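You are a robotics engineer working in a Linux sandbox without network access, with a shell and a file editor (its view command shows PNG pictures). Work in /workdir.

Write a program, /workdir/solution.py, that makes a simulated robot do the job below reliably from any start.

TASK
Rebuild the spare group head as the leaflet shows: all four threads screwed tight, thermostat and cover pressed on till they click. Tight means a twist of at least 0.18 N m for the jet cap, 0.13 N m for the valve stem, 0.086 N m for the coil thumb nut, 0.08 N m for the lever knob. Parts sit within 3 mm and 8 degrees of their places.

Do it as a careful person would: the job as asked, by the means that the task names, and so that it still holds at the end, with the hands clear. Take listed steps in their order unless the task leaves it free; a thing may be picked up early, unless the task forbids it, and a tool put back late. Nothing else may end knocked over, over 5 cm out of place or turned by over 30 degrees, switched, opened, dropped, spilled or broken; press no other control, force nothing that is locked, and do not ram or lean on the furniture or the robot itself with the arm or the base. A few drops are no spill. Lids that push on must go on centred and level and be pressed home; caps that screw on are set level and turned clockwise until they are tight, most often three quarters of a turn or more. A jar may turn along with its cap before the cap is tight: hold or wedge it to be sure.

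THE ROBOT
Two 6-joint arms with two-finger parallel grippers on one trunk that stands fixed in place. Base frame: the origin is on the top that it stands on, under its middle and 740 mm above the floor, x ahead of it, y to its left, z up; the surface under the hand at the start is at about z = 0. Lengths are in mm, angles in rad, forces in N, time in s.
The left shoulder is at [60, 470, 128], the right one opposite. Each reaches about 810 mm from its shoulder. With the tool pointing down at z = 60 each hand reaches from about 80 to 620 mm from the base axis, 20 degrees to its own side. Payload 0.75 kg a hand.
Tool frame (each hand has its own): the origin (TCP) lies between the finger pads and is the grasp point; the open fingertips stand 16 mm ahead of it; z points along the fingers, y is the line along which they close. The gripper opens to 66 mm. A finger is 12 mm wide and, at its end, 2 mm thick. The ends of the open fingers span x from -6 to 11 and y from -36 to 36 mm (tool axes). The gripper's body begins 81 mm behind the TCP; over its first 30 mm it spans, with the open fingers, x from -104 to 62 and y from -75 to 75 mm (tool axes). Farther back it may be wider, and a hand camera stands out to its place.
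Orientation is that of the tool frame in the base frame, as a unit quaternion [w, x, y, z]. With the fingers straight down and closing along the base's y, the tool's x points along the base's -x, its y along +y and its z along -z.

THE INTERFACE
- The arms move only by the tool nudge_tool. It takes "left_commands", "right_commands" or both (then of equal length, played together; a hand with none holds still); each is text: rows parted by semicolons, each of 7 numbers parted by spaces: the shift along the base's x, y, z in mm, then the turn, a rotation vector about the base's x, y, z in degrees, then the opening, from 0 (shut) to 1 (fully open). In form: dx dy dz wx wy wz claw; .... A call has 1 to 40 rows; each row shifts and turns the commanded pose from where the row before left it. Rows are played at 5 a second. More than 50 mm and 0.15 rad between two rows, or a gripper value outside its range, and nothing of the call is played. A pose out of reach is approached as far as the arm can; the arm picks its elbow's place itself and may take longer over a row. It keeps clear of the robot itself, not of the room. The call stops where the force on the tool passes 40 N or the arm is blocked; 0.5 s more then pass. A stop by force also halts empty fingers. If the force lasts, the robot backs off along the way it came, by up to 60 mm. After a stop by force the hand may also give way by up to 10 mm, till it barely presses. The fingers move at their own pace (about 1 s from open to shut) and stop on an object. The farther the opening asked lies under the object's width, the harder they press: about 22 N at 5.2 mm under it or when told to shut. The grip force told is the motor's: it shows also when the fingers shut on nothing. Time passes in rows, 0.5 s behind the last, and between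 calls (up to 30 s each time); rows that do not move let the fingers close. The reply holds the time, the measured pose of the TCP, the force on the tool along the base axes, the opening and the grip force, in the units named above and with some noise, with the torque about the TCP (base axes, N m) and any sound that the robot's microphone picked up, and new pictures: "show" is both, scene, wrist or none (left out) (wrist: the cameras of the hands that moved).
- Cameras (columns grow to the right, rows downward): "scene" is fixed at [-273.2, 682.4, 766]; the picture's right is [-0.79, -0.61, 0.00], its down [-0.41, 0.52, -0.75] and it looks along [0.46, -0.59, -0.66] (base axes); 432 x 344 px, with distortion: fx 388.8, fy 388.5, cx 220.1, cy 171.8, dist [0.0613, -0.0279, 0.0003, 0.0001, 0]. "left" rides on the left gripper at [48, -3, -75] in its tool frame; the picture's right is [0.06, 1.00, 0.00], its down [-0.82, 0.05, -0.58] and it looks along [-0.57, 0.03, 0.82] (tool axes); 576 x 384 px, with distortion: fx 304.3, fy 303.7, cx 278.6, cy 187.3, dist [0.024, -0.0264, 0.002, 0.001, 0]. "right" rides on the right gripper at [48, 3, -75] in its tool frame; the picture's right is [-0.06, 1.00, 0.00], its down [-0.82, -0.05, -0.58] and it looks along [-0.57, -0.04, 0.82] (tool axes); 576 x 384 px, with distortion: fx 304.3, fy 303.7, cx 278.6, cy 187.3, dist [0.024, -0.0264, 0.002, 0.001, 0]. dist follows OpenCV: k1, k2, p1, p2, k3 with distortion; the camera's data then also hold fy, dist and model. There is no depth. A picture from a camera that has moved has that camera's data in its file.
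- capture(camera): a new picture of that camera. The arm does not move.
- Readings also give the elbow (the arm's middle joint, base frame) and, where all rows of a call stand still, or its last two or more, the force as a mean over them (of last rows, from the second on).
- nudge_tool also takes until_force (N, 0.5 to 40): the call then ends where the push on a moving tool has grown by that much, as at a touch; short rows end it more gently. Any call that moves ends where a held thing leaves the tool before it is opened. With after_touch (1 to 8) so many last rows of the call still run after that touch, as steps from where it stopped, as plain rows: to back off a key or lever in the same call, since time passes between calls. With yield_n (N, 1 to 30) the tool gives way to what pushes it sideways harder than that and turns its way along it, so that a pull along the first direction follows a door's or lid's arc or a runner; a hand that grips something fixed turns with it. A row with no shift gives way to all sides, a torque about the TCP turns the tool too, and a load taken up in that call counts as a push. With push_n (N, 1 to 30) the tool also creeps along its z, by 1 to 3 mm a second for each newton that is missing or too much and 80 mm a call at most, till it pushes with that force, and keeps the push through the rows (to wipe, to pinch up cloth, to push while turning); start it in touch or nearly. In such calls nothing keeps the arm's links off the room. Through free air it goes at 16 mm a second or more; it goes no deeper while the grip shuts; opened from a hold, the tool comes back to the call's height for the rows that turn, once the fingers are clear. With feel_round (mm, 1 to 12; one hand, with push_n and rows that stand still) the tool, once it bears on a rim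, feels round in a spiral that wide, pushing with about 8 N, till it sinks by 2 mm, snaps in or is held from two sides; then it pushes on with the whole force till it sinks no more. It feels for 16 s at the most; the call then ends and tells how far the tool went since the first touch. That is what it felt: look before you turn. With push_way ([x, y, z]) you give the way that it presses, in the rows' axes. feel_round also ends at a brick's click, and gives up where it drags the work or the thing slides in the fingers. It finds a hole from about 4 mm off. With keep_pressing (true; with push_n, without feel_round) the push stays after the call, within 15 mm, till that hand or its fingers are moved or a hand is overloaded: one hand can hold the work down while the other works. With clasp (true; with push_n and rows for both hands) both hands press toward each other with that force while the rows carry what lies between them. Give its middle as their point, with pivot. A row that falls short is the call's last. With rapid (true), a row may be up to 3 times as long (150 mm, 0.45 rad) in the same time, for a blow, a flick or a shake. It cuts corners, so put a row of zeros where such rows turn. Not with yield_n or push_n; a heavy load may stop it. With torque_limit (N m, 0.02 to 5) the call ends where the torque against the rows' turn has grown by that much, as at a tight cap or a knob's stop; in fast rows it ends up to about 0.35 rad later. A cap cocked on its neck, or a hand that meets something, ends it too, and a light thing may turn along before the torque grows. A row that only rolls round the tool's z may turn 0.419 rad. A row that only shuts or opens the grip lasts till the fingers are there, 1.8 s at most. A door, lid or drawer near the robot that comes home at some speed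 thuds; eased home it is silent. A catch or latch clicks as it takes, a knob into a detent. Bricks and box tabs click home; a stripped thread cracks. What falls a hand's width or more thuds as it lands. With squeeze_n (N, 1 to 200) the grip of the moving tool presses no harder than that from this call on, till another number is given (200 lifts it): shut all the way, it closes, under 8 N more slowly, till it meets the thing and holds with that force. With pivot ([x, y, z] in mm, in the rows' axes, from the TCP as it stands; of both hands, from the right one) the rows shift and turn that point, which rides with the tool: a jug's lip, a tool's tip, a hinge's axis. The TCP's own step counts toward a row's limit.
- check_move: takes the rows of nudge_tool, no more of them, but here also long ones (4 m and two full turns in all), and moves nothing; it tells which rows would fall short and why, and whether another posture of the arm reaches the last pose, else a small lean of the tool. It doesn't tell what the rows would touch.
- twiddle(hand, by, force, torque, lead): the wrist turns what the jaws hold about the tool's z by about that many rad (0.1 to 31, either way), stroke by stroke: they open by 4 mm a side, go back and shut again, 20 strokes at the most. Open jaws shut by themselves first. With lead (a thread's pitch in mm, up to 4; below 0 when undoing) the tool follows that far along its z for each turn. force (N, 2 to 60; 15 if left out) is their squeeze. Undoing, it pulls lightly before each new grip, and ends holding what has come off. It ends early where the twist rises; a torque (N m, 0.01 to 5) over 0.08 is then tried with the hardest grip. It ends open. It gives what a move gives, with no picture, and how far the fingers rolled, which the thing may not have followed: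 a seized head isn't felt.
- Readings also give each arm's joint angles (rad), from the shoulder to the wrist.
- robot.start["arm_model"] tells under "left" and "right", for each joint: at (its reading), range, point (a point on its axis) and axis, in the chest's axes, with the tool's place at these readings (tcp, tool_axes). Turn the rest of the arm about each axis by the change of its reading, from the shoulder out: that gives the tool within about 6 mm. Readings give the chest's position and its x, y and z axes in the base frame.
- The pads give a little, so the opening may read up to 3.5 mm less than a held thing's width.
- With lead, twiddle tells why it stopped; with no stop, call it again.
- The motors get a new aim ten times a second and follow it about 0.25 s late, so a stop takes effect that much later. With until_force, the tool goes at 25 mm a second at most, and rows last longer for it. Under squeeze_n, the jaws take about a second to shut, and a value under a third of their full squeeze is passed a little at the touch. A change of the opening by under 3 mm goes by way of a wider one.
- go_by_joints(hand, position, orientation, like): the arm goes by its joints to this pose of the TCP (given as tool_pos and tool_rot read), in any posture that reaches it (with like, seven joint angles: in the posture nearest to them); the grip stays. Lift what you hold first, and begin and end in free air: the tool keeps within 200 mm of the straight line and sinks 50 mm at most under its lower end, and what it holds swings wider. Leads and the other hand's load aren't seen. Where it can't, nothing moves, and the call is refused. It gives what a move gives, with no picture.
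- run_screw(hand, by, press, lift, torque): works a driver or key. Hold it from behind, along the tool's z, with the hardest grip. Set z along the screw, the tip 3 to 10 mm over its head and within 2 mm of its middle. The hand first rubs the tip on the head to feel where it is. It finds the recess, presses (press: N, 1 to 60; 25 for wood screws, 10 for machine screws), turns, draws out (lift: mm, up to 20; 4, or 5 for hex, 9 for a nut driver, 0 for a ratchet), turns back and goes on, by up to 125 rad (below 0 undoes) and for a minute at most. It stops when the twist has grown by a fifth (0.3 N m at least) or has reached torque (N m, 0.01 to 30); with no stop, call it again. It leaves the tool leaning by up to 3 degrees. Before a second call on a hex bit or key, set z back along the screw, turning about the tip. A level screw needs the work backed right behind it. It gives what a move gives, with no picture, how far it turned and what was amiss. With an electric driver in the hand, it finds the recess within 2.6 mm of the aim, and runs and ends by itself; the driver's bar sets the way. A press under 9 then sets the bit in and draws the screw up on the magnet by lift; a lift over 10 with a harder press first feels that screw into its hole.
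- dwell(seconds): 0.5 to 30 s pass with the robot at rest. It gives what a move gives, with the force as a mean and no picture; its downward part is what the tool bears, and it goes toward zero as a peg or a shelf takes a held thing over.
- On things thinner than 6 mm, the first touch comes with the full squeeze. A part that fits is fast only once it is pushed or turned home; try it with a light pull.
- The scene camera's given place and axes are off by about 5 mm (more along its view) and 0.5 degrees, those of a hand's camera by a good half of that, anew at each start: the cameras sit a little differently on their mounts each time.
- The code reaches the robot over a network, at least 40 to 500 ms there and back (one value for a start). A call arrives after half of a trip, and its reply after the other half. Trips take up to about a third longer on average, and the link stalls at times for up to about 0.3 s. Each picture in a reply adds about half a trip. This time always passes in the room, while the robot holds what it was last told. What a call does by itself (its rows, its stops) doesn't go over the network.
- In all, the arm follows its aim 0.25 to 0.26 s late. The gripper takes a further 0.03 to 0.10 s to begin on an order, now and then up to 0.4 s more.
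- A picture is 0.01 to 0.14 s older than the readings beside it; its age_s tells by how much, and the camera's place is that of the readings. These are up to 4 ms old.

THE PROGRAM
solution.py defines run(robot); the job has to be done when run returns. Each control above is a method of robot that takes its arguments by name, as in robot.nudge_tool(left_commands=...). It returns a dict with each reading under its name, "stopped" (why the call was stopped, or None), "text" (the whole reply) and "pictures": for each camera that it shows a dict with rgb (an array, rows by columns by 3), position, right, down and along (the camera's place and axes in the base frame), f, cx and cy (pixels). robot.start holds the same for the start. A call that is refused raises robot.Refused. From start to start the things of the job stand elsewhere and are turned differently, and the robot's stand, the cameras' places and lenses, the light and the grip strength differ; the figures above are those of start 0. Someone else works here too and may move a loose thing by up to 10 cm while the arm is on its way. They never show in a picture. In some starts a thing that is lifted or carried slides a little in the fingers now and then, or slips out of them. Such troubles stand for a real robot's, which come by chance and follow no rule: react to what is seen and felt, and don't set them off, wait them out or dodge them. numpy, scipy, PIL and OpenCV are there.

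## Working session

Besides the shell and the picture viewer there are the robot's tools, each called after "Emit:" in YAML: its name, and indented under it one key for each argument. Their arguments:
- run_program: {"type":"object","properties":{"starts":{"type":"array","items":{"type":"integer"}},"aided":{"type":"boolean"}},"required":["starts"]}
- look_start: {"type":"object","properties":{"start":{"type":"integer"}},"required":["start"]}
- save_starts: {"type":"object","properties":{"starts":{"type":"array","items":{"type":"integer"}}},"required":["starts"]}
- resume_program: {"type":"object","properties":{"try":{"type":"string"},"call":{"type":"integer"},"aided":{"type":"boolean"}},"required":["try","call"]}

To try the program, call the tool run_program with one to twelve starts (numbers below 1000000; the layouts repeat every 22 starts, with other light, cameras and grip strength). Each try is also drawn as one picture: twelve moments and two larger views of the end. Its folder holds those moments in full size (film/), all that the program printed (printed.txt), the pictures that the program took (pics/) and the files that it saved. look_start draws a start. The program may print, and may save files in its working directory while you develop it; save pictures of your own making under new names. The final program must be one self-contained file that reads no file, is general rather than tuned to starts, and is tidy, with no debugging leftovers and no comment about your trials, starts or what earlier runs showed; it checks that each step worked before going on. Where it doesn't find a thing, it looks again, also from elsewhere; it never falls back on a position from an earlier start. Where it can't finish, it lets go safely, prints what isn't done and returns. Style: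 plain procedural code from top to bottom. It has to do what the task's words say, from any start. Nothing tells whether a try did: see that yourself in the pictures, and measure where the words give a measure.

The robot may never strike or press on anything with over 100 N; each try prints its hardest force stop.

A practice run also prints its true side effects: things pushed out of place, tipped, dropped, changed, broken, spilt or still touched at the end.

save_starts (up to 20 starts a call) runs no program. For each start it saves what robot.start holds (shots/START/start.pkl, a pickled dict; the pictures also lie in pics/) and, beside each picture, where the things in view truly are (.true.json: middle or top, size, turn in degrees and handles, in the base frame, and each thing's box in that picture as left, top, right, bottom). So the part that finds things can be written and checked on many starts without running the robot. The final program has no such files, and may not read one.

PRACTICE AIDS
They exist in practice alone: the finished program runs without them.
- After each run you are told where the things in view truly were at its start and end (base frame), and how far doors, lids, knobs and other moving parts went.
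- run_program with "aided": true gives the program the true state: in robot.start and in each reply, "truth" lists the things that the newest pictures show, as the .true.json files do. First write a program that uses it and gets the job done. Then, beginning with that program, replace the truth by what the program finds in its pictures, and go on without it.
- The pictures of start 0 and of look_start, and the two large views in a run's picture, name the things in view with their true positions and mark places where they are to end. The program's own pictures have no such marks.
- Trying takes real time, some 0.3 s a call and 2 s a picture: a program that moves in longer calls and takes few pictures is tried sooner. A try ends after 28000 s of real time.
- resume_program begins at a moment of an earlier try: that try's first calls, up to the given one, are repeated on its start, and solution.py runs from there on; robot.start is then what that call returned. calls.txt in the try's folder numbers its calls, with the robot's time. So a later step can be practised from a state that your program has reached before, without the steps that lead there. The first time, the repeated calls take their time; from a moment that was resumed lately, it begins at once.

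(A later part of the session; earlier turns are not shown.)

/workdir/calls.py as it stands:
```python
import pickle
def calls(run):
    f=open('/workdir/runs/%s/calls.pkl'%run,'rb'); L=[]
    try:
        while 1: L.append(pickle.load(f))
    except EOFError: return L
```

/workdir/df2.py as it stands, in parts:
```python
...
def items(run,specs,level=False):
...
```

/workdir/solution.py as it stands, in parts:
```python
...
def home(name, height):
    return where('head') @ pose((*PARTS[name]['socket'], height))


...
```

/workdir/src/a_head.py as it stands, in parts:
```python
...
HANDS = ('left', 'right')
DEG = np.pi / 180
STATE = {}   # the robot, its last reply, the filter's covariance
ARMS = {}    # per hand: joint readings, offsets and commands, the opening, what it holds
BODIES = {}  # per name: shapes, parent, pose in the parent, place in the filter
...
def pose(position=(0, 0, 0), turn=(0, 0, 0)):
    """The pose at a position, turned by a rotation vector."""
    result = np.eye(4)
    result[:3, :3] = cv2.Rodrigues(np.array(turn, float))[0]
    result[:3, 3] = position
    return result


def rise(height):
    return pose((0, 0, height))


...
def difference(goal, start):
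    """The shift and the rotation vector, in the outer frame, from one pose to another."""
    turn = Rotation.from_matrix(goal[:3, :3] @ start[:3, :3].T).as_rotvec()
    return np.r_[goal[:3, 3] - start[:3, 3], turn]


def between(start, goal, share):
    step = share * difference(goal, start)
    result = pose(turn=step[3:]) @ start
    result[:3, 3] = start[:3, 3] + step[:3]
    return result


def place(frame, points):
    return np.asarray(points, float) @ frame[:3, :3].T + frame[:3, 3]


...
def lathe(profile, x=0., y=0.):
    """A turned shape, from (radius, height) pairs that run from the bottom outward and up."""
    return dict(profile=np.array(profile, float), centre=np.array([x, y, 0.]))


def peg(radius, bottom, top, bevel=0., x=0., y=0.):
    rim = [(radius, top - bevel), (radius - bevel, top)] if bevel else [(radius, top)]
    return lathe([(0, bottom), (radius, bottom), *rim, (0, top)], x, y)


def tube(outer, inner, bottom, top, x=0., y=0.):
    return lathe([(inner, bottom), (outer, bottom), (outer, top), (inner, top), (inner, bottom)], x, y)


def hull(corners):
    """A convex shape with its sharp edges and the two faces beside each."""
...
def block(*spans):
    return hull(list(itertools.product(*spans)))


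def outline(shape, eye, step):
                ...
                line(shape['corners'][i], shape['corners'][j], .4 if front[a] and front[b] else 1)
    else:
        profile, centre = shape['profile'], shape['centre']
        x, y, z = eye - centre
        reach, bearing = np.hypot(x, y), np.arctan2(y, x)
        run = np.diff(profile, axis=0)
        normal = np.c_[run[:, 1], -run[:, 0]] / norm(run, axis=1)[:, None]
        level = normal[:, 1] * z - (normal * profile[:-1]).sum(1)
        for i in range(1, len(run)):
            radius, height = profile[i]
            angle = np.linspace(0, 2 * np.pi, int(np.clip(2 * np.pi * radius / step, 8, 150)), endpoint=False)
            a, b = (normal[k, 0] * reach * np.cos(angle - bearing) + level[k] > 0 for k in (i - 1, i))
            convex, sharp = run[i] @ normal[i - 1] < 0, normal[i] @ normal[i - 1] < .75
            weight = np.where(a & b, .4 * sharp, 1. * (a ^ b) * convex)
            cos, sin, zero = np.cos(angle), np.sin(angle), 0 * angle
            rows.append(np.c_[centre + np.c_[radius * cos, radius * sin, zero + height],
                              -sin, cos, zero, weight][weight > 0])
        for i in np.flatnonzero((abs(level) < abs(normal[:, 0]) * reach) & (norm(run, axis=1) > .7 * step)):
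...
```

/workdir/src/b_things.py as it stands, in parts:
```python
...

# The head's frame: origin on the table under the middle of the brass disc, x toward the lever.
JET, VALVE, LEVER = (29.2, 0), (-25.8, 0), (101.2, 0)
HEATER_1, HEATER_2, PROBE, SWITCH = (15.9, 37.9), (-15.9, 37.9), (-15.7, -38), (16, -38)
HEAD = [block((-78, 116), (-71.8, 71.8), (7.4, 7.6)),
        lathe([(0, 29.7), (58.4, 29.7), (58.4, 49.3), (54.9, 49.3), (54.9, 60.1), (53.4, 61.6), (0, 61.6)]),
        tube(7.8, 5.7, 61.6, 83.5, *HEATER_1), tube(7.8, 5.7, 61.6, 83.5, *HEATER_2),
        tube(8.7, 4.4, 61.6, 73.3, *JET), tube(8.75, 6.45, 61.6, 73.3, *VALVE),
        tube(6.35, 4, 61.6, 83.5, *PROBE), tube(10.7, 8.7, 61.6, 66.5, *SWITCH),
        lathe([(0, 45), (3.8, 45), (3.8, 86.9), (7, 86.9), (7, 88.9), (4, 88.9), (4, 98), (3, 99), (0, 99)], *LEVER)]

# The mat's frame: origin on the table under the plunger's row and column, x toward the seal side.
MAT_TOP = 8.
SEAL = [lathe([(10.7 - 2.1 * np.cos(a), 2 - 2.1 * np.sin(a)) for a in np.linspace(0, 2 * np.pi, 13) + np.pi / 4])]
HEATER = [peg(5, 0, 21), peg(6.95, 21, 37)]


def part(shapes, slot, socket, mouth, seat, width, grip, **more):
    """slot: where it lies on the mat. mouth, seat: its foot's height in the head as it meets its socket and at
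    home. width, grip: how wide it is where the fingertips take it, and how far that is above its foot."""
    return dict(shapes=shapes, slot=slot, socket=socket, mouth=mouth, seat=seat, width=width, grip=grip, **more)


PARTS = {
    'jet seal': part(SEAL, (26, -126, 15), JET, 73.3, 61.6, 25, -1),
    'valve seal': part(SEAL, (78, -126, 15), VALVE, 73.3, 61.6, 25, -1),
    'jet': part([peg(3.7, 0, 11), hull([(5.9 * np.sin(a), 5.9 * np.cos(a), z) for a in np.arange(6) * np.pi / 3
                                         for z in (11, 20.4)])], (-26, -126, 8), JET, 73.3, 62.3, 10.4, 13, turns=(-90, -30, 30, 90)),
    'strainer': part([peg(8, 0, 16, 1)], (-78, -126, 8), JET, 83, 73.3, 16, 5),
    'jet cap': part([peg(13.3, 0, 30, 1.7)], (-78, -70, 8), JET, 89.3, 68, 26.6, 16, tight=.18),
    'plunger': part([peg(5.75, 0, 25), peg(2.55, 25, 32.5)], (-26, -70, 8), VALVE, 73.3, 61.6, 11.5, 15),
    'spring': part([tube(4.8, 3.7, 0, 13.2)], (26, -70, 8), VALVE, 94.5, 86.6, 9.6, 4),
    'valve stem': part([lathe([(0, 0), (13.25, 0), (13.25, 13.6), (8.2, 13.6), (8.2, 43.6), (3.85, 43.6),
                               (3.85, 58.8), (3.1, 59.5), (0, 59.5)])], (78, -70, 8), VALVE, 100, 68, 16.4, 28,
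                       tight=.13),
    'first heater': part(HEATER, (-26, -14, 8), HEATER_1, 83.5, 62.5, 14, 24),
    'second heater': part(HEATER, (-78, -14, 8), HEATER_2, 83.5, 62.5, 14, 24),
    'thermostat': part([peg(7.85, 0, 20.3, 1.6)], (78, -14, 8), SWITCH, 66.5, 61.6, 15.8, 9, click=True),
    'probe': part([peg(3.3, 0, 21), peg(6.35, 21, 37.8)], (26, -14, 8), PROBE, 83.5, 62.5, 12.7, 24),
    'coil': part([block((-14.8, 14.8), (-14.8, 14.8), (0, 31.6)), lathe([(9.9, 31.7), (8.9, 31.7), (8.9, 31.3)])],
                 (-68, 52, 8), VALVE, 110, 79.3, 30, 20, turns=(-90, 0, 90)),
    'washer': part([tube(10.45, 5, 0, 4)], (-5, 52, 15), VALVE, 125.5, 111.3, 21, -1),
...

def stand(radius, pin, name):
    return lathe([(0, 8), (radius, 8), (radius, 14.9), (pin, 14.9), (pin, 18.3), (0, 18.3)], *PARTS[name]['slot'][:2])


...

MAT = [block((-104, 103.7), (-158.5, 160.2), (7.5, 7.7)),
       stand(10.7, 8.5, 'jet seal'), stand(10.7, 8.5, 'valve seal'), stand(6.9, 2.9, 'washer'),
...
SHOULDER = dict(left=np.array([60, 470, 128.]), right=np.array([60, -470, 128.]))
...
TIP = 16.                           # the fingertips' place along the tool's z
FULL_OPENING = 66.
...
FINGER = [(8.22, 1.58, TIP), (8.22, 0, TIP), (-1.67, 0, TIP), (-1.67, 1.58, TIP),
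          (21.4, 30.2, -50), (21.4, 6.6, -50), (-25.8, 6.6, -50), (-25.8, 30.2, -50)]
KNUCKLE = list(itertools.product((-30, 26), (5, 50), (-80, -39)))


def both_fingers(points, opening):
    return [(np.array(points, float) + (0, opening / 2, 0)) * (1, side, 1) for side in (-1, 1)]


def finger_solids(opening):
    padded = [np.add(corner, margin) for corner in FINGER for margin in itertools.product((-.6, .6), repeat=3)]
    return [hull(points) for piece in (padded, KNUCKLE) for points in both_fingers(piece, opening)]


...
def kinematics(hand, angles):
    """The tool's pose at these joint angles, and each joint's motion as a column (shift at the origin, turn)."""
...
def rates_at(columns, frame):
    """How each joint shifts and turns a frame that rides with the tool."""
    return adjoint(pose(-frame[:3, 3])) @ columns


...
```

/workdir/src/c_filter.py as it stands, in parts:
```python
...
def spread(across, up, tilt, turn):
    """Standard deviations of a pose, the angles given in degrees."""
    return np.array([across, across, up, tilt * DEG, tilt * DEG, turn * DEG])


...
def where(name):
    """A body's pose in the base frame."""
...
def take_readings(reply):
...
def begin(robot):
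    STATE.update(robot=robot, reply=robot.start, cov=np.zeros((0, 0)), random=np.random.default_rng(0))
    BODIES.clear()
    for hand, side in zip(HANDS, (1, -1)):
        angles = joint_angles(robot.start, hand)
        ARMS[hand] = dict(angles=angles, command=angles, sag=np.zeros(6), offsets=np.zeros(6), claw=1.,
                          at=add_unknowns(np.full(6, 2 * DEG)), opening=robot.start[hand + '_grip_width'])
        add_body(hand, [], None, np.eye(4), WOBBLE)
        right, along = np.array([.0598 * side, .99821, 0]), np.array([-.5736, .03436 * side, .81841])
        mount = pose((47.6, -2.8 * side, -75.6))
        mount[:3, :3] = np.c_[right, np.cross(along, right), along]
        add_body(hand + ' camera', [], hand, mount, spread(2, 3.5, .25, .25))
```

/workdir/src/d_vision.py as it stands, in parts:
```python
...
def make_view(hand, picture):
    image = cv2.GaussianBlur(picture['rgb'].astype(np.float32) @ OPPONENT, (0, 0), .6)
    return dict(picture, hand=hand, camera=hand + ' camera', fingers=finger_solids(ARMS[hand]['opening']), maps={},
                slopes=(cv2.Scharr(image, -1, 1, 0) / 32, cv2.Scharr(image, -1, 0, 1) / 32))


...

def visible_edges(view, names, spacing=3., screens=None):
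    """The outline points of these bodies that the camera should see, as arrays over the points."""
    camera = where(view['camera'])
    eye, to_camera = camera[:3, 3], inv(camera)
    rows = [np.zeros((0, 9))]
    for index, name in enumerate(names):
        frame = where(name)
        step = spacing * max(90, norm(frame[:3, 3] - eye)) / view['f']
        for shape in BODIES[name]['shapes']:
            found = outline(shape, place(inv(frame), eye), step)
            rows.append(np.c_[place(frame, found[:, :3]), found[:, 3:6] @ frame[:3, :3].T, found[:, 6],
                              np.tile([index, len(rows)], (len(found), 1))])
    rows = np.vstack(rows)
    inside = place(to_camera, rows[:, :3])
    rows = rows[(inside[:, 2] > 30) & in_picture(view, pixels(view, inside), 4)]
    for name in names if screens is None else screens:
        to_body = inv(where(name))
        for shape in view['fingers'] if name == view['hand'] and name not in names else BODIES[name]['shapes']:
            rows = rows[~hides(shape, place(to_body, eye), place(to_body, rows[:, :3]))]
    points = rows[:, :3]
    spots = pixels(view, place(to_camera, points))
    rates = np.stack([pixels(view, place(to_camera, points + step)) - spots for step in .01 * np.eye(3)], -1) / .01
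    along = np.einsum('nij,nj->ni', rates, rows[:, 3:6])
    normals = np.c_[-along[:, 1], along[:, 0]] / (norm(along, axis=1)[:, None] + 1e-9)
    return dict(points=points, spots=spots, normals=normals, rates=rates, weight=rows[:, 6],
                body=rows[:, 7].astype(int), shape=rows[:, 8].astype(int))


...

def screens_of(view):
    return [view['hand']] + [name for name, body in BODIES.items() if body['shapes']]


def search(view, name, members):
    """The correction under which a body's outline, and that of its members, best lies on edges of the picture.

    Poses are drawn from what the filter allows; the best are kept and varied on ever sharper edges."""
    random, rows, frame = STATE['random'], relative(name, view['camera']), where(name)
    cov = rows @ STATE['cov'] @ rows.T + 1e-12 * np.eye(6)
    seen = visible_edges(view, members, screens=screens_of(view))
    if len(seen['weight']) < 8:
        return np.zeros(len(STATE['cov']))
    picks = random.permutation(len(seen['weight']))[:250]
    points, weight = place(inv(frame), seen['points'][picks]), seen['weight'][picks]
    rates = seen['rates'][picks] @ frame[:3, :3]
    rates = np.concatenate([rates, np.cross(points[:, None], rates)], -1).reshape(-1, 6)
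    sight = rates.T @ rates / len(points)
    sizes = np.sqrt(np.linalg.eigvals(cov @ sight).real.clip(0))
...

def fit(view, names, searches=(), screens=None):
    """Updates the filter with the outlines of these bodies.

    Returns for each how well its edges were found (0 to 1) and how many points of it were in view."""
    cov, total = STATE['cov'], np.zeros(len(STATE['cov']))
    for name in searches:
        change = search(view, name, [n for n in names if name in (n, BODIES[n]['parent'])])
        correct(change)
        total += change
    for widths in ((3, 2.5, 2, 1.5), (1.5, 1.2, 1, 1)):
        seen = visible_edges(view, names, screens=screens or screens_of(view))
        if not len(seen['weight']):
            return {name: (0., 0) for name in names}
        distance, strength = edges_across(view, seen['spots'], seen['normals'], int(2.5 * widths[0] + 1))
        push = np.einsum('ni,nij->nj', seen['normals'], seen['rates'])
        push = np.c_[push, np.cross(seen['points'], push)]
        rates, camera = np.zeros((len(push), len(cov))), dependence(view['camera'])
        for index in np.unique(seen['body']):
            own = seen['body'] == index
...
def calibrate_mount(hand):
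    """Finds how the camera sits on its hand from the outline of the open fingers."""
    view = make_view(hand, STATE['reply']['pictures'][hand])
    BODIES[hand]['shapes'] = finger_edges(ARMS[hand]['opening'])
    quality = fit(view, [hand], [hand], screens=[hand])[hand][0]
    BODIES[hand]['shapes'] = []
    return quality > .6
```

View /workdir/v/a.png

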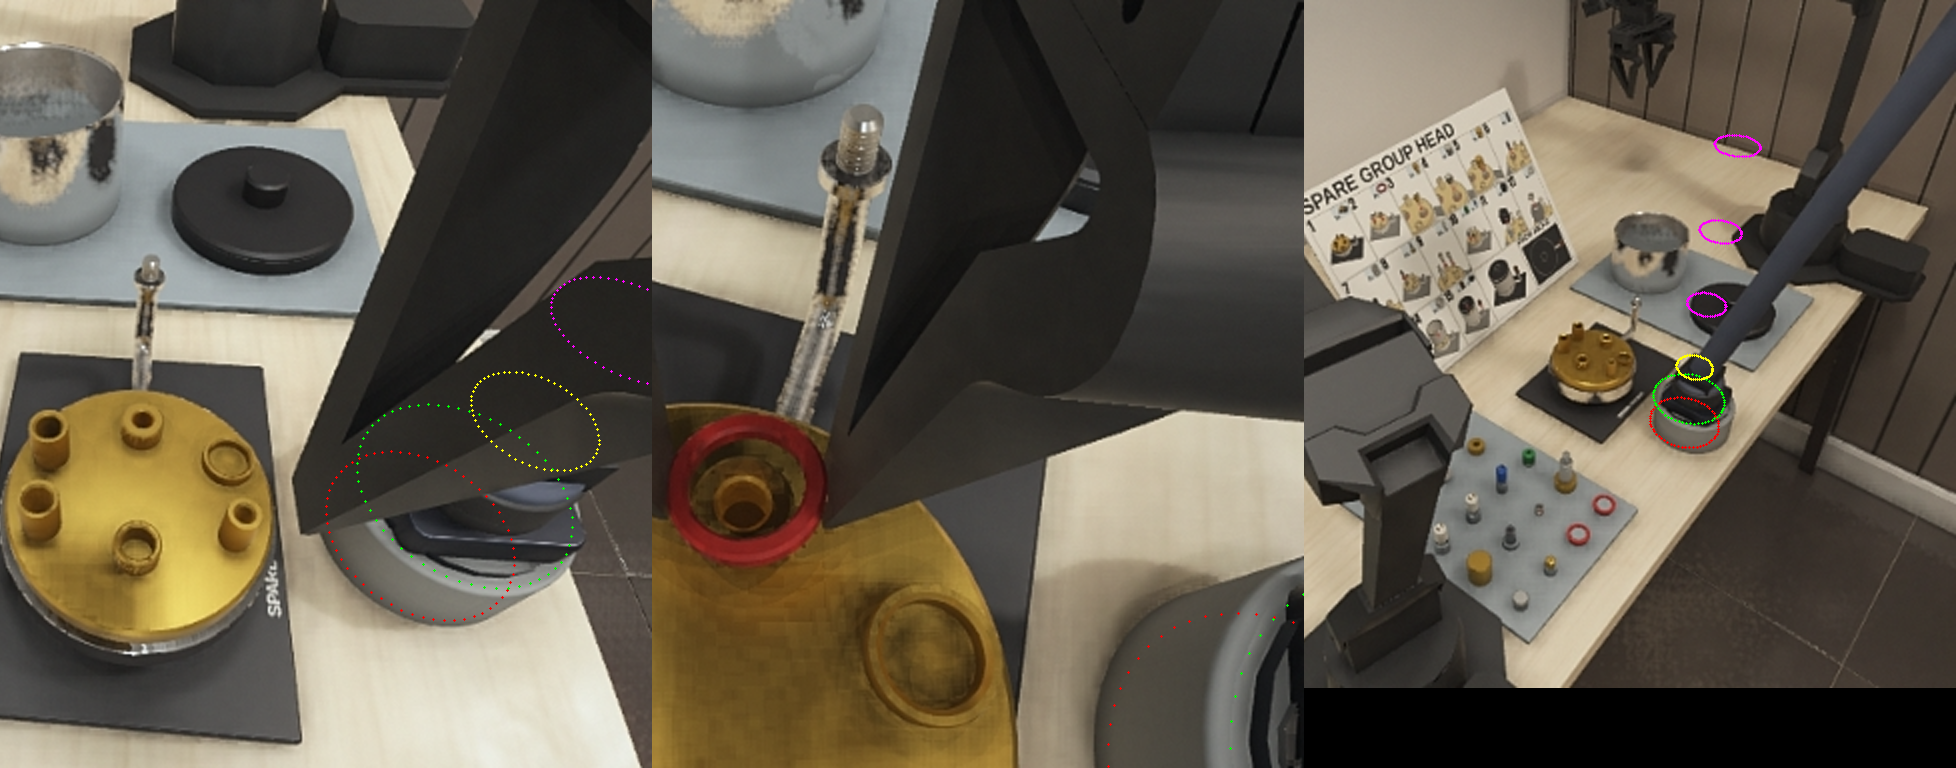

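```bash
cd /workdir; export OPENBLAS_NUM_THREADS=1
python3 - <<'E'
import re
s=open('src/b_things.py').read()
a=s.index("# The head's frame"); b=s.index("def stand(")
s=s[:a]+'''# The head's frame: origin on the table under the middle of the brass disc, x toward the lever.
JET, VALVE, LEVER = (29.2, 0), (-25.8, 0), (101.2, 0)
HEATER_1, HEATER_2, PROBE, SWITCH = (15.9, 37.9), (-15.9, 37.9), (-15.7, -38), (16, -38)
HEAD = [block((-78, 116), (-71.8, 71.8), (7.7, 7.9)),
        lathe([(0, 30), (58.4, 30), (58.4, 49.7), (54.9, 49.7), (54.9, 60.5), (53.4, 62), (0, 62)]),
        tube(7.8, 5.7, 62, 83.9, *HEATER_1), tube(7.8, 5.7, 62, 83.9, *HEATER_2),
        tube(8.7, 4.4, 62, 73.8, *JET), tube(8.75, 6.45, 62, 73.8, *VALVE),
        tube(6.35, 4, 62, 83.9, *PROBE), tube(10.7, 8.7, 62, 66.9, *SWITCH),
        lathe([(0, 45), (3.8, 45), (3.8, 87.3), (7, 87.3), (7, 89.3), (4, 89.3), (4, 98.4), (3, 99.4), (0, 99.4)],
              *LEVER)]

# The mat's frame: origin on the table under the mat's middle, x along its short side.
MAT_TOP = 8.
SEAL = [tube(12.75, 9.6, 0, 4)]
HEATER = [peg(5, 0, 21), peg(6.95, 21, 37)]
HEXAGON = [(radius * np.sin(a), radius * np.cos(a), z)
           for a in np.arange(6) * np.pi / 3 for radius, z in ((6, 11), (6, 20.5))]


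def part(shapes, slot, socket, mouth, seat, width, grip, **more):
    """slot: its place on the mat. mouth, seat: its foot's height in the head as it meets its socket, and at home.
    width, grip: how wide it is where the fingertips take it, and how far that is above its foot."""
    return dict(shapes=shapes, slot=slot, socket=socket, mouth=mouth, seat=seat, width=width, grip=grip, **more)


PARTS = {
    'jet seal': part(SEAL, (26, -126, 15), JET, 74, 62, 25, -1),
    'valve seal': part(SEAL, (78, -126, 15), VALVE, 74, 62, 25, -1),
    'jet': part([peg(4, 0, 11), hull(HEXAGON), tube(.9, .8, 20.6, 21)], (-26, -126, 8), JET, 74, 63, 11, 13,
                turns=(-90, -30, 30, 90)),
    'strainer': part([peg(8, 0, 16, 1)], (-78, -126, 8), JET, 84, 74, 16, 5),
    'jet cap': part([peg(13.3, 0, 30, 1.7)], (-78, -70, 8), JET, 90, 66, 26.6, 14, tight=.18, start=72),
    'plunger': part([peg(5.75, 0, 25), peg(2.55, 25, 32.5)], (-26, -70, 8), VALVE, 74, 62, 11.5, 15),
    'spring': part([tube(4.8, 3.7, 0, 13.2)], (26, -70, 8), VALVE, 95, 87, 9.6, 4),
    'valve stem': part([lathe([(0, 0), (13.25, 0), (13.25, 13.6), (8.2, 13.6), (8.2, 43.6), (3.85, 43.6),
                               (3.85, 58.8), (3.1, 59.5), (0, 59.5)])], (78, -70, 8), VALVE, 101, 66, 26.5, 3,
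                       tight=.13, start=72),
    'first heater': part(HEATER, (-26, -14, 8), HEATER_1, 84, 63, 14, 24),
    'second heater': part(HEATER, (-78, -14, 8), HEATER_2, 84, 63, 14, 24),
    'thermostat': part([peg(7.85, 0, 20.3, 1.6)], (78, -14, 8), SWITCH, 67, 62, 15.8, 9, click=True),
    'probe': part([peg(3.3, 0, 21), peg(6.35, 21, 37.8)], (26, -14, 8), PROBE, 84, 63, 12.7, 24),
    'coil': part([block((-14.8, 14.8), (-14.8, 14.8), (0, 31.6)), lathe([(9.9, 31.7), (8.9, 31.7), (8.9, 31.3)])],
                 (-68, 52, 8), VALVE, 110, 80, 30, 20, turns=(-90, 0, 90)),
    'washer': part([tube(10.45, 5, 0, 4)], (-5, 52, 15), VALVE, 126, 112, 21, -1),
    'thumb nut': part([tube(10.55, 4.6, 0, 10.5)], (55, 52, 8), VALVE, 126, 116, 21, 2, tight=.086, start=121),
    'jacket': part([tube(57.8, 56.3, 0, 80)], None, (0, 0), 62, 50, 2, 62, hand='right', rim=57),
    'lever knob': part([lathe([(0, 0), (10.55, 0), (10.6, 10.4), (12.65, 28.5), (11.7, 33.8), (6, 38), (0, 38)])],
                       (55, 122, 8), LEVER, 99, 89, 24.5, 20, tight=.08, start=94, driver='right'),
    'cover': part([lathe([(0, 0), (60, 0), (60.3, 17.5), (58, 19.8), (14.4, 19.8), (14.4, 32.5), (12.9, 34), (0, 34)])],
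                  None, (0, 0), 130, 117, 29, 22, click=True, hand='right'),
}


'''+s[b:]
s=s.replace("MAT = [block((-104, 103.7), (-158.5, 160.2), (7.5, 7.7)),","MAT = [block((-104, 103.7), (-158.5, 160.2), (7.7, 7.9)),")
s=s.replace("KNUCKLE = list(itertools.product((-30, 26), (5, 50), (-80, -39)))","KNUCKLE = list(itertools.product((-30, 26), (5, 50), (-80, -39)))\nGRIPPER = block((-104, 62), (-75, 75), (-200, -81))")
open('src/b_things.py','w').write(s)

s=open('src/a_head.py').read()
s=s.replace("""        for i in range(1, len(run)):
            radius, height = profile[i]""","""        for i in range(0 if (profile[0] == profile[-1]).all() else 1, len(run)):
            radius, height = profile[i]""")
open('src/a_head.py','w').write(s)

s=open('src/d_vision.py').read()
s=s.replace("""    return dict(picture, hand=hand, camera=hand + ' camera', fingers=finger_solids(ARMS[hand]['opening']), maps={},
""","""    hands = {side: finger_solids(ARMS[side]['opening']) + [GRIPPER] * (side != hand) for side in HANDS}
    return dict(picture, hand=hand, camera=hand + ' camera', hands=hands, maps={},
""")
s=s.replace("for shape in view['fingers'] if name == view['hand'] and name not in names else BODIES[name]['shapes']:","for shape in BODIES[name]['shapes'] or view['hands'][name]:")
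s=s.replace("""def screens_of(view):
    return [view['hand']] + [name for name, body in BODIES.items() if body['shapes']]


""","")
s=s.replace("""def visible_edges(view, names, spacing=3., screens=None):""","""def visible_edges(view, names, spacing=3.):""")
s=s.replace("    for name in names if screens is None else screens:\n","    for name in [name for name, body in BODIES.items() if body['shapes'] or name in HANDS]:\n")
s=s.replace("seen = visible_edges(view, members, screens=screens_of(view))","seen = visible_edges(view, members)")
s=s.replace("def fit(view, names, searches=(), screens=None):","def fit(view, names, searches=()):")
s=s.replace("seen = visible_edges(view, names, screens=screens or screens_of(view))","seen = visible_edges(view, names)")
s=s.replace("fit(view, [hand], [hand], screens=[hand])","fit(view, [hand], [hand])")
open('src/d_vision.py','w').write(s)
E
cat > src/e_motion.py <<'E'
# ---------------------------------------------------------------- moving

JOINT_NOISE = np.array([.7, 2.5, 1.2, 3, 3.5, 2]) / 1000  # how far from its aim a driven joint comes to rest
IDLE = np.array([.5, .7, .5, .3, .3, .3])                 # how near its band's edge a joint that stands is left
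LEARNING = np.array([.6, .6, .6, .3, .3, .3])             # the share of a joint's miss that is allowed for next time
ROUGH = spread(1.2, 1.2, .2, .5)                          # what counts as equally bad errors on the way ...
FINE = spread(.2, .8, 1, 2)                               # ... and just before a touch
PLACE_ONLY = spread(1, 1, 1e4, 1e4)
FINGERTIPS = rise(TIP)
POSTS = [(*SHOULDER[hand][:2], 80, 160) for hand in HANDS] + [(0, 0, 55, 110)]


class Trouble(Exception):
    """A step did not work."""


def call(control, **arguments):
    reply = getattr(STATE['robot'], control)(**arguments)
    take_readings(reply)
    return reply


def slack(hand, angles):
    """By friction each joint rests anywhere in a band beside its command: the bands' middles and half widths."""
    reach = norm(kinematics(hand, angles)[0][:2, 3] - SHOULDER[hand][:2])
    return (np.array([0, .07 * reach - 22, 5, 0, 1, 0]) / 1000 + ARMS[hand]['sag'],
            np.array([3.3, 5 + .03 * reach, 5.5, 3.5, 4, 1.5]) / 1000)


def lead(hand):
    """Per joint, from -1 to 1: toward which edge of its band the command pulls it."""
    arm = ARMS[hand]
    middle, half = slack(hand, arm['angles'])
    return np.clip((arm['command'] + middle - arm['angles']) / half, -1, 1)


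def rows_between(hand, first, second):
    step = difference(kinematics(hand, second)[0], kinematics(hand, first)[0])
    count = int(max(norm(step[:3]) / 48, norm(step[3:]) / .145)) + 1
    return [np.r_[step[:3], step[3:] / DEG] / count] * count


def as_commands(hand, rows):
    claw = ARMS[hand]['claw']
    return {hand + '_commands': ';'.join(' '.join('%.4f' % value for value in (*row, claw)) for row in rows)}


def follow(hand, path, take_up=.0005, opening=None, rest=1, touch=False, **options):
    """Plays a path of joint angles, each command set ahead of its joint by the friction band."""
    arm = ARMS[hand]
    if opening is not None:
        arm['claw'] = float(np.clip(opening / FULL_OPENING, 0, 1))
    previous, side, command, rows = arm['angles'], lead(hand), arm['command'], []
    for angles in path:
        driven = abs(angles - previous) > 1e-5
        side = np.clip(side + 2 * (angles - previous) / take_up * len(path) ** .5, -1, 1)
        middle, half = slack(hand, angles)
        aim = angles - middle + half * np.where(driven, side, side.clip(-IDLE, IDLE))
        rows += rows_between(hand, command, aim)
        previous, command = angles, aim
    rows += [np.zeros(6)] * rest
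    start = arm['angles']
    for first in range(0, len(rows), 40):
        reply = call('nudge_tool', **as_commands(hand, rows[first:first + 40]), **options)
        if reply['stopped'] or 'out of reach' in reply['text']:
            arm.update(command=arm['angles'], adrift=True)
            return False
    arm['command'] = command
    if path and not touch:
        asked, missed = previous - start, driven * (arm['angles'] - previous)
        stuck = driven & (abs(asked) > .0005) & ((arm['angles'] - start) * asked < .3 * asked ** 2)
        if arm['adrift']:
            arm.update(command=command + missed, adrift=False)
        else:
            arm['sag'] = arm['sag'] + LEARNING * (missed.clip(-.015, .015) - .4 * stuck * side * half)
    return True


def solve(hand, angles, goal, carried, tolerance=ROUGH, free=slice(None)):
    """The joint readings, near these, at which a frame that rides with the tool comes closest to a goal."""
    angles = angles.copy()
    for _ in range(25):
        tool, columns = kinematics(hand, angles + ARMS[hand]['offsets'])
        frame = tool @ BODIES[hand]['pose'] @ carried
        rates = rates_at(columns, frame)[:, free] / tolerance[:, None]
        step = np.linalg.lstsq(rates, difference(goal, frame) / tolerance, rcond=None)[0]
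        angles[free] += step / max(1, norm(step) / .3)
        if norm(step) < 1e-4:
            break
    return angles


def miss(hand, goal, carried):
    return difference(goal, where(hand) @ carried)


def joint_rates(hand, carried):
    arm = ARMS[hand]
    return rates_at(kinematics(hand, arm['angles'] + arm['offsets'])[1], where(hand) @ carried)


def steer(hand, goal, carried, tolerance=FINE, pace=8., **options):
    """A short straight move. Joints that would have to turn back through their friction band stay as they are,
    where the others can make up for them."""
    start = where(hand) @ carried
    error = difference(goal, start)
    rates = joint_rates(hand, carried) / tolerance[:, None]
    side, half = lead(hand), slack(hand, ARMS[hand]['angles'])[1]

    def cost(free):
        step = np.linalg.lstsq(rates[:, free], error / tolerance, rcond=None)[0]
        doubt = (JOINT_NOISE[free] + .1 * half[free] * abs(np.sign(step) - side[free])) * norm(rates[:, free], axis=0)
        return norm(rates[:, free] @ step - error / tolerance) ** 2 + norm(doubt) ** 2

    free = min((list(joints) for size in range(1, 7) for joints in itertools.combinations(range(6), size)), key=cost)
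    count = int(max(norm(error[:3]) / pace, norm(error[3:]) / .1)) + 1
    path = [ARMS[hand]['angles']]
    for row in range(count):
        path.append(solve(hand, path[-1], between(start, goal, (row + 1) / count), carried, tolerance, free))
    return follow(hand, path[1:], **options)


def settle(hand, goal, carried, across, up, tries=5):
    """Corrects until the carried frame lies this close to its goal."""
    for attempt in range(tries + 1):
        error = miss(hand, goal, carried)
        if norm(error[:2]) < across and abs(error[2]) < up:
            return True
        if attempt == tries or not steer(hand, goal, carried, ROUGH if norm(error[:2]) > 3 else FINE):
            return False


def line_up(hand, goal, carried, within=.3, tries=6):
    """Sets waist and elbow so that the shoulder alone will lower the carried frame onto its goal."""
    for attempt in range(tries + 1):
        angles, rates = ARMS[hand]['angles'], joint_rates(hand, carried)
        aim = solve(hand, angles, goal, carried, PLACE_ONLY, [0, 1, 2])
        aside = abs(aim - angles) * norm(rates[:2] - np.outer(rates[:2, 1], rates[2] / rates[2, 1]), axis=0)
        if norm(aside) < within + .03 * attempt:
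            return True
        if attempt == tries or not follow(hand, [np.where(aside > within / 2, aim, angles)]):
            return False


def lower(hand, depth, carried, pace=3., **options):
    """Lowers the carried frame by the shoulder alone."""
    step = np.eye(6)[1] * depth / -joint_rates(hand, carried)[2, 1]
    shares = np.linspace(0, 1, int(abs(depth) / pace) + 2)[1:]
    return follow(hand, [ARMS[hand]['angles'] + share * step for share in shares], touch=True, **options)


def lift(hand, height, **options):
    return steer(hand, rise(height) @ where(hand) @ FINGERTIPS, FINGERTIPS, **options)


def pillars(skip=()):
    """The known things as upright cylinders: rows of x, y, radius and top."""
    rows = []
    for name, body in BODIES.items():
        if body['shapes'] and name not in skip and body['parent'] not in HANDS:
            frame = where(name)
            for shape in body['shapes']:
                if 'profile' in shape:
                    for radius, height in shape['profile']:
                        x, y, z = place(frame, shape['centre'] + (0, 0, height))
                        rows.append((x, y, radius, z + radius * norm(frame[2, :2])))
                elif name in PARTS:
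                    corners = place(frame, shape['corners'])
                    middle = corners.mean(0)[:2]
                    rows.append((*middle, norm(corners[:, :2] - middle, axis=1).max(), corners[:, 2].max()))
    return np.array(rows)


def travel(hand, goal, carried=FINGERTIPS, margin=22., berth=75., **options):
    """A long move: up over what stands between, across and down. The carried frame is the lowest thing moved."""
    start, things = where(hand) @ carried, pillars()
    line = np.linspace(start[:2, 3], goal[:2, 3], 30)
    near = norm(line[:, None] - things[:, :2], axis=2).min(0) - things[:, 2] < berth
    height = max(start[2, 3], goal[2, 3], things[near, 3].max(initial=0) + margin)
    corners = [start, rise(height - start[2, 3]) @ start, rise(height - goal[2, 3]) @ goal, goal]
    path = [ARMS[hand]['angles']]
    for first, second in zip(corners, corners[1:]):
        step = difference(second, first)
        size = max(norm(step[:3]) / 32, norm(step[3:]) / .11)
        if size > .1:
            for share in np.linspace(0, 1, int(size) + 3)[1:]:
                share = (share + np.sin(np.pi / 2 * share) ** 2) / 2
                path.append(solve(hand, path[-1], between(first, second, share), carried))
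    return follow(hand, path[1:], take_up=.015, rest=2, **options)


def reachable(hand, tools):
    """Whether the arm can take the tool to each of these poses in turn."""
    rows, angles = [], ARMS[hand]['angles']
    previous = kinematics(hand, ARMS[hand]['command'])[0]
    for tool in tools:
        angles = solve(hand, angles, tool, np.eye(4))
        if norm(difference(tool, kinematics(hand, angles + ARMS[hand]['offsets'])[0])[:3]) > 2:
            return False
        step = difference(kinematics(hand, angles)[0], previous)
        rows.append(np.r_[step[:3], step[3:] / DEG])
        previous = kinematics(hand, angles)[0]
    return 'fall short' not in STATE['robot'].check_move(**as_commands(hand, rows))['text']


def fingers(hand, opening, **options):
    return follow(hand, [], opening=opening, **options)


def crowding(tool, opening, things):
    """How hard the hand would crowd the things at this tool pose."""
    rungs = np.linspace(FINGER[:4], FINGER[4:], 12).reshape(4 * 12, 3)
    knuckle = list(itertools.product(np.linspace(-30, 26, 6), np.linspace(5, 50, 5), [-39]))
    body = list(itertools.product(np.linspace(-104, 62, 12), np.linspace(-75, 75, 10), [-78]))
    points = place(tool, np.vstack([*both_fingers(rungs, opening), *both_fingers(knuckle, opening), body]))
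    gap = np.maximum(norm(points[:, None, :2] - things[:, :2], axis=2) - things[:, 2], points[:, 2:] - things[:, 3])
    return ((8 - gap.min(0)).clip(0) ** 2).sum()


E
sed -i "s/sag=np.zeros(6), offsets=np.zeros(6), claw=1.,/adrift=False, sag=np.zeros(6), offsets=np.zeros(6), claw=1.,/" src/c_filter.py
grep -n "check_move" -A6 runs/009_start0/solution.py | tail -30; python3 - <<'E'
from calls import *
L=calls('008_start0')
for c in L:
    if 'reach' in c[3]['text']: print(c[0],[l for l in c[3]['text'].split('\n') if 'reach' in l]); 
print(L[5][3]['text']); print(L[5][3].keys())
E
```

```text
964:                r=robot.check_move(left_commands='%f %f %f %f %f %f .5;0 0 -70 0 0 0 .5;0 0 -30 0 0 0 .5'%(*d[:3],*d[3:]/DEG))
965-                res.append(r['text'][:330] if isinstance(r,dict) else str(r)); log(nm,lean,az,res[-1].replace('\n',' / '))
966-    travel(h,pose((150,20,130))@spin(-np.pi/2)@DOWN)
967-    def step(j,d,rows=1):
968-        aim=arm['command'].copy(); aim[j]+=d/1000
969-        s=difference(kinematics(h,aim)[0],kinematics(h,arm['command'])[0])/rows
970-        call('nudge_tool',left_commands=';'.join([' '.join('%.4f'%v for v in (*s[:3],*s[3:]/DEG,1))]*rows)); arm['command']=aim; a=arm['angles']
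71 ["left hand out of reach, approached as far as the arm can: row 1 (row 1: the arm would meet the robot's body; short by 5.0 mm and 0.0 rad)"]
72 ["left hand out of reach, approached as far as the arm can: row 2 (row 2: the arm would meet the robot's body; short by 7.0 mm and 0.0 rad)"]
73 ["left hand out of reach, approached as far as the arm can: row 1 (row 1: the arm would meet the robot's body; short by 4.0 mm and 0.017 rad)"]
74 ["left hand out of reach, approached as far as the arm can: row 1 (row 1: the arm would meet the robot's body; short by 4.0 mm and 0.017 rad)"]
75 ["left hand out of reach, approached as far as the arm can: row 1 (row 1: the arm would meet the robot's body; short by 5.0 mm and 0.017 rad)"]
76 ["left hand out of reach, approached as far as the arm can: row 1 (row 1: the arm would meet the robot's body; short by 4.0 mm and 0.017 rad)"]
77 ["left hand out of reach, approached as far as the arm can: row 1 (row 1: the arm would meet the robot's body; short by 5.0 mm and 0.017 rad)"]
94 ["left hand out of reach, approached as far as the arm can: row 19 (row 19: the arm would meet the robot's body; short by 6.0 mm and 0.0 rad)"]
95 ["left hand out of reach, approached as far as the arm can: row 2 (row 2: the arm would meet the robot's body; short by 4.0 mm and 0.0 rad)"]
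96 ["left hand out of reach, approached as far as the arm can: row 5 (row 5: the arm would meet the robot's body; short by 6.0 mm and 0.0 rad)"]
97 ["left hand out of reach, approached as far as the arm can: row 7 (row 7: the arm would meet the robot's body; short by 5.0 mm and 0.0 rad)"]
99 ["left hand out of reach, approached as far as the arm can: row 7 (row 7: the arm would meet the robot's body; short by 4.0 mm and 0.0 rad)"]
100 ["left hand out of reach, approached as far as the arm can: row 8 (row 8: the arm would meet the robot's body; short by 5.0 mm and 0.0 rad)"]
101 ["left hand out of reach, approached as far as the arm can: row 8 (row 8: the arm would meet the robot's body; short by 5.0 mm and 0.0 rad)"]
102 ["left hand out of reach, approached as far as the arm can: row 11 (row 11: the arm would meet the robot's body; short by 5.0 mm and 0.0 rad)"]
104 ["left hand out of reach, approached as far as the arm can: row 8 (row 8: the arm would meet the robot's body; short by 3.0 mm and 0.0 rad)"]
105 ["left hand out of reach, approached as far as the arm can: row 16 (row 16: the arm would meet the robot's body; short by 4.0 mm and 0.017 rad)"]
106 ["left hand out of reach, approached as far as the arm can: row 15 (row 15: the arm would meet the robot's body; short by 4.0 mm and 0.017 rad)"]
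107 ["left hand out of reach, approached as far as the arm can: row 18 (row 18: the arm would meet the robot's body; short by 4.0 mm and 0.017 rad)"]
109 ['left hand out of reach, approached as far as the arm can: row 3 (row 3: joint 5 at its end (1 is at the shoulder); short by 28.0 mm and 0.087 rad)']
110 ['left hand out of reach, approached as far as the arm can: row 1 (row 1: joint 5 at its end (1 is at the shoulder); short by 36.0 mm and 0.122 rad)']
111 ['left hand out of reach, approached as far as the arm can: row 1 (row 1: joint 5 at its end (1 is at the shoulder); short by 43.0 mm and 0.035 rad)']
113 ['left hand out of reach, approached as far as the arm can: row 5 (row 5: joint 5 at its end (1 is at the shoulder); short by 43.0 mm and 0.035 rad)']
114 ['left hand out of reach, approached as far as the arm can: row 1 (row 1: joint 5 at its end (1 is at the shoulder); short by 43.0 mm and 0.035 rad)']
116 ["left hand out of reach, approached as far as the arm can: row 4 (row 4: the arm would meet the robot's body; short by 24.0 mm and 0.017 rad)"]
117 ["left hand out of reach, approached as far as the arm can: row 1 (row 1: the arm would meet the robot's body; short by 47.0 mm and 0.035 rad)"]
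119 ["left hand out of reach, approached as far as the arm can: row 4 (row 4: the arm would meet the robot's body; short by 24.0 mm and 0.017 rad)"]
120 ["left hand out of reach, approached as far as the arm can: row 1 (row 1: the arm would meet the robot's body; short by 49.0 mm and 0.035 rad)"]
122 ["left hand out of reach, approached as far as the arm can: row 4 (row 4: the arm would meet the robot's body; short by 30.0 mm and 0.017 rad)"]
123 ["left hand out of reach, approached as far as the arm can: row 1 (row 1: the arm would meet the robot's body; short by 43.0 mm and 0.035 rad)"]
clock: 26.9
left_tool_pos: [13.3, 234.3, 41.8]
left_tool_rot: [0.014, 0.626, 0.78, 0.008]
left_ft_force: [0.2, -0.7, 0.9]
left_torque: [0.1, -0.04, 0.02]
left_grip_width: 34.7
left_gripper_force: 0.1
left_joint angles: [1.794, -0.162, 0.0, 2.429, -0.042, 0.878, 0.466]
left_elbow: [59.7, 458.8, 434.1]
right_tool_pos: [395.2, -470.5, 204.6]
right_tool_rot: [-0.005, -0.001, 1.0, 0.0]
right_ft_force: [0.2, -0.6, -0.2]
right_torque: [-0.03, 0.0, -0.01]
right_grip_width: 65.9
right_gripper_force: 0.0
right_joint angles: [-0.002, -0.07, 0.0, 1.731, 0.0, 1.491, -0.003]
right_elbow: [98.3, -468.4, 429.2]
left joints allow a turn about the tool's z of: [3.491, -2.618]
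chest position: [0.1, -0.1, 127.9]
chest axes: [[1.0, 0.0, 0.0], [0.0, 1.0, 0.0], [0.0, 0.0, 1.0]]
dict_keys(['stopped', 'text', 'clock', 'left_tool_pos', 'left_tool_rot', 'left_ft_force', 'left_torque', 'left_grip_width', 'left_gripper_force', 'left_joint angles', 'left_elbow', 'right_tool_pos', 'right_tool_rot', 'right_ft_force', 'right_torque', 'right_grip_width', 'right_gripper_force', 'right_joint angles', 'right_elbow', "left joints allow a turn about the tool's z of", 'chest position', 'chest axes', 'truth'])
```

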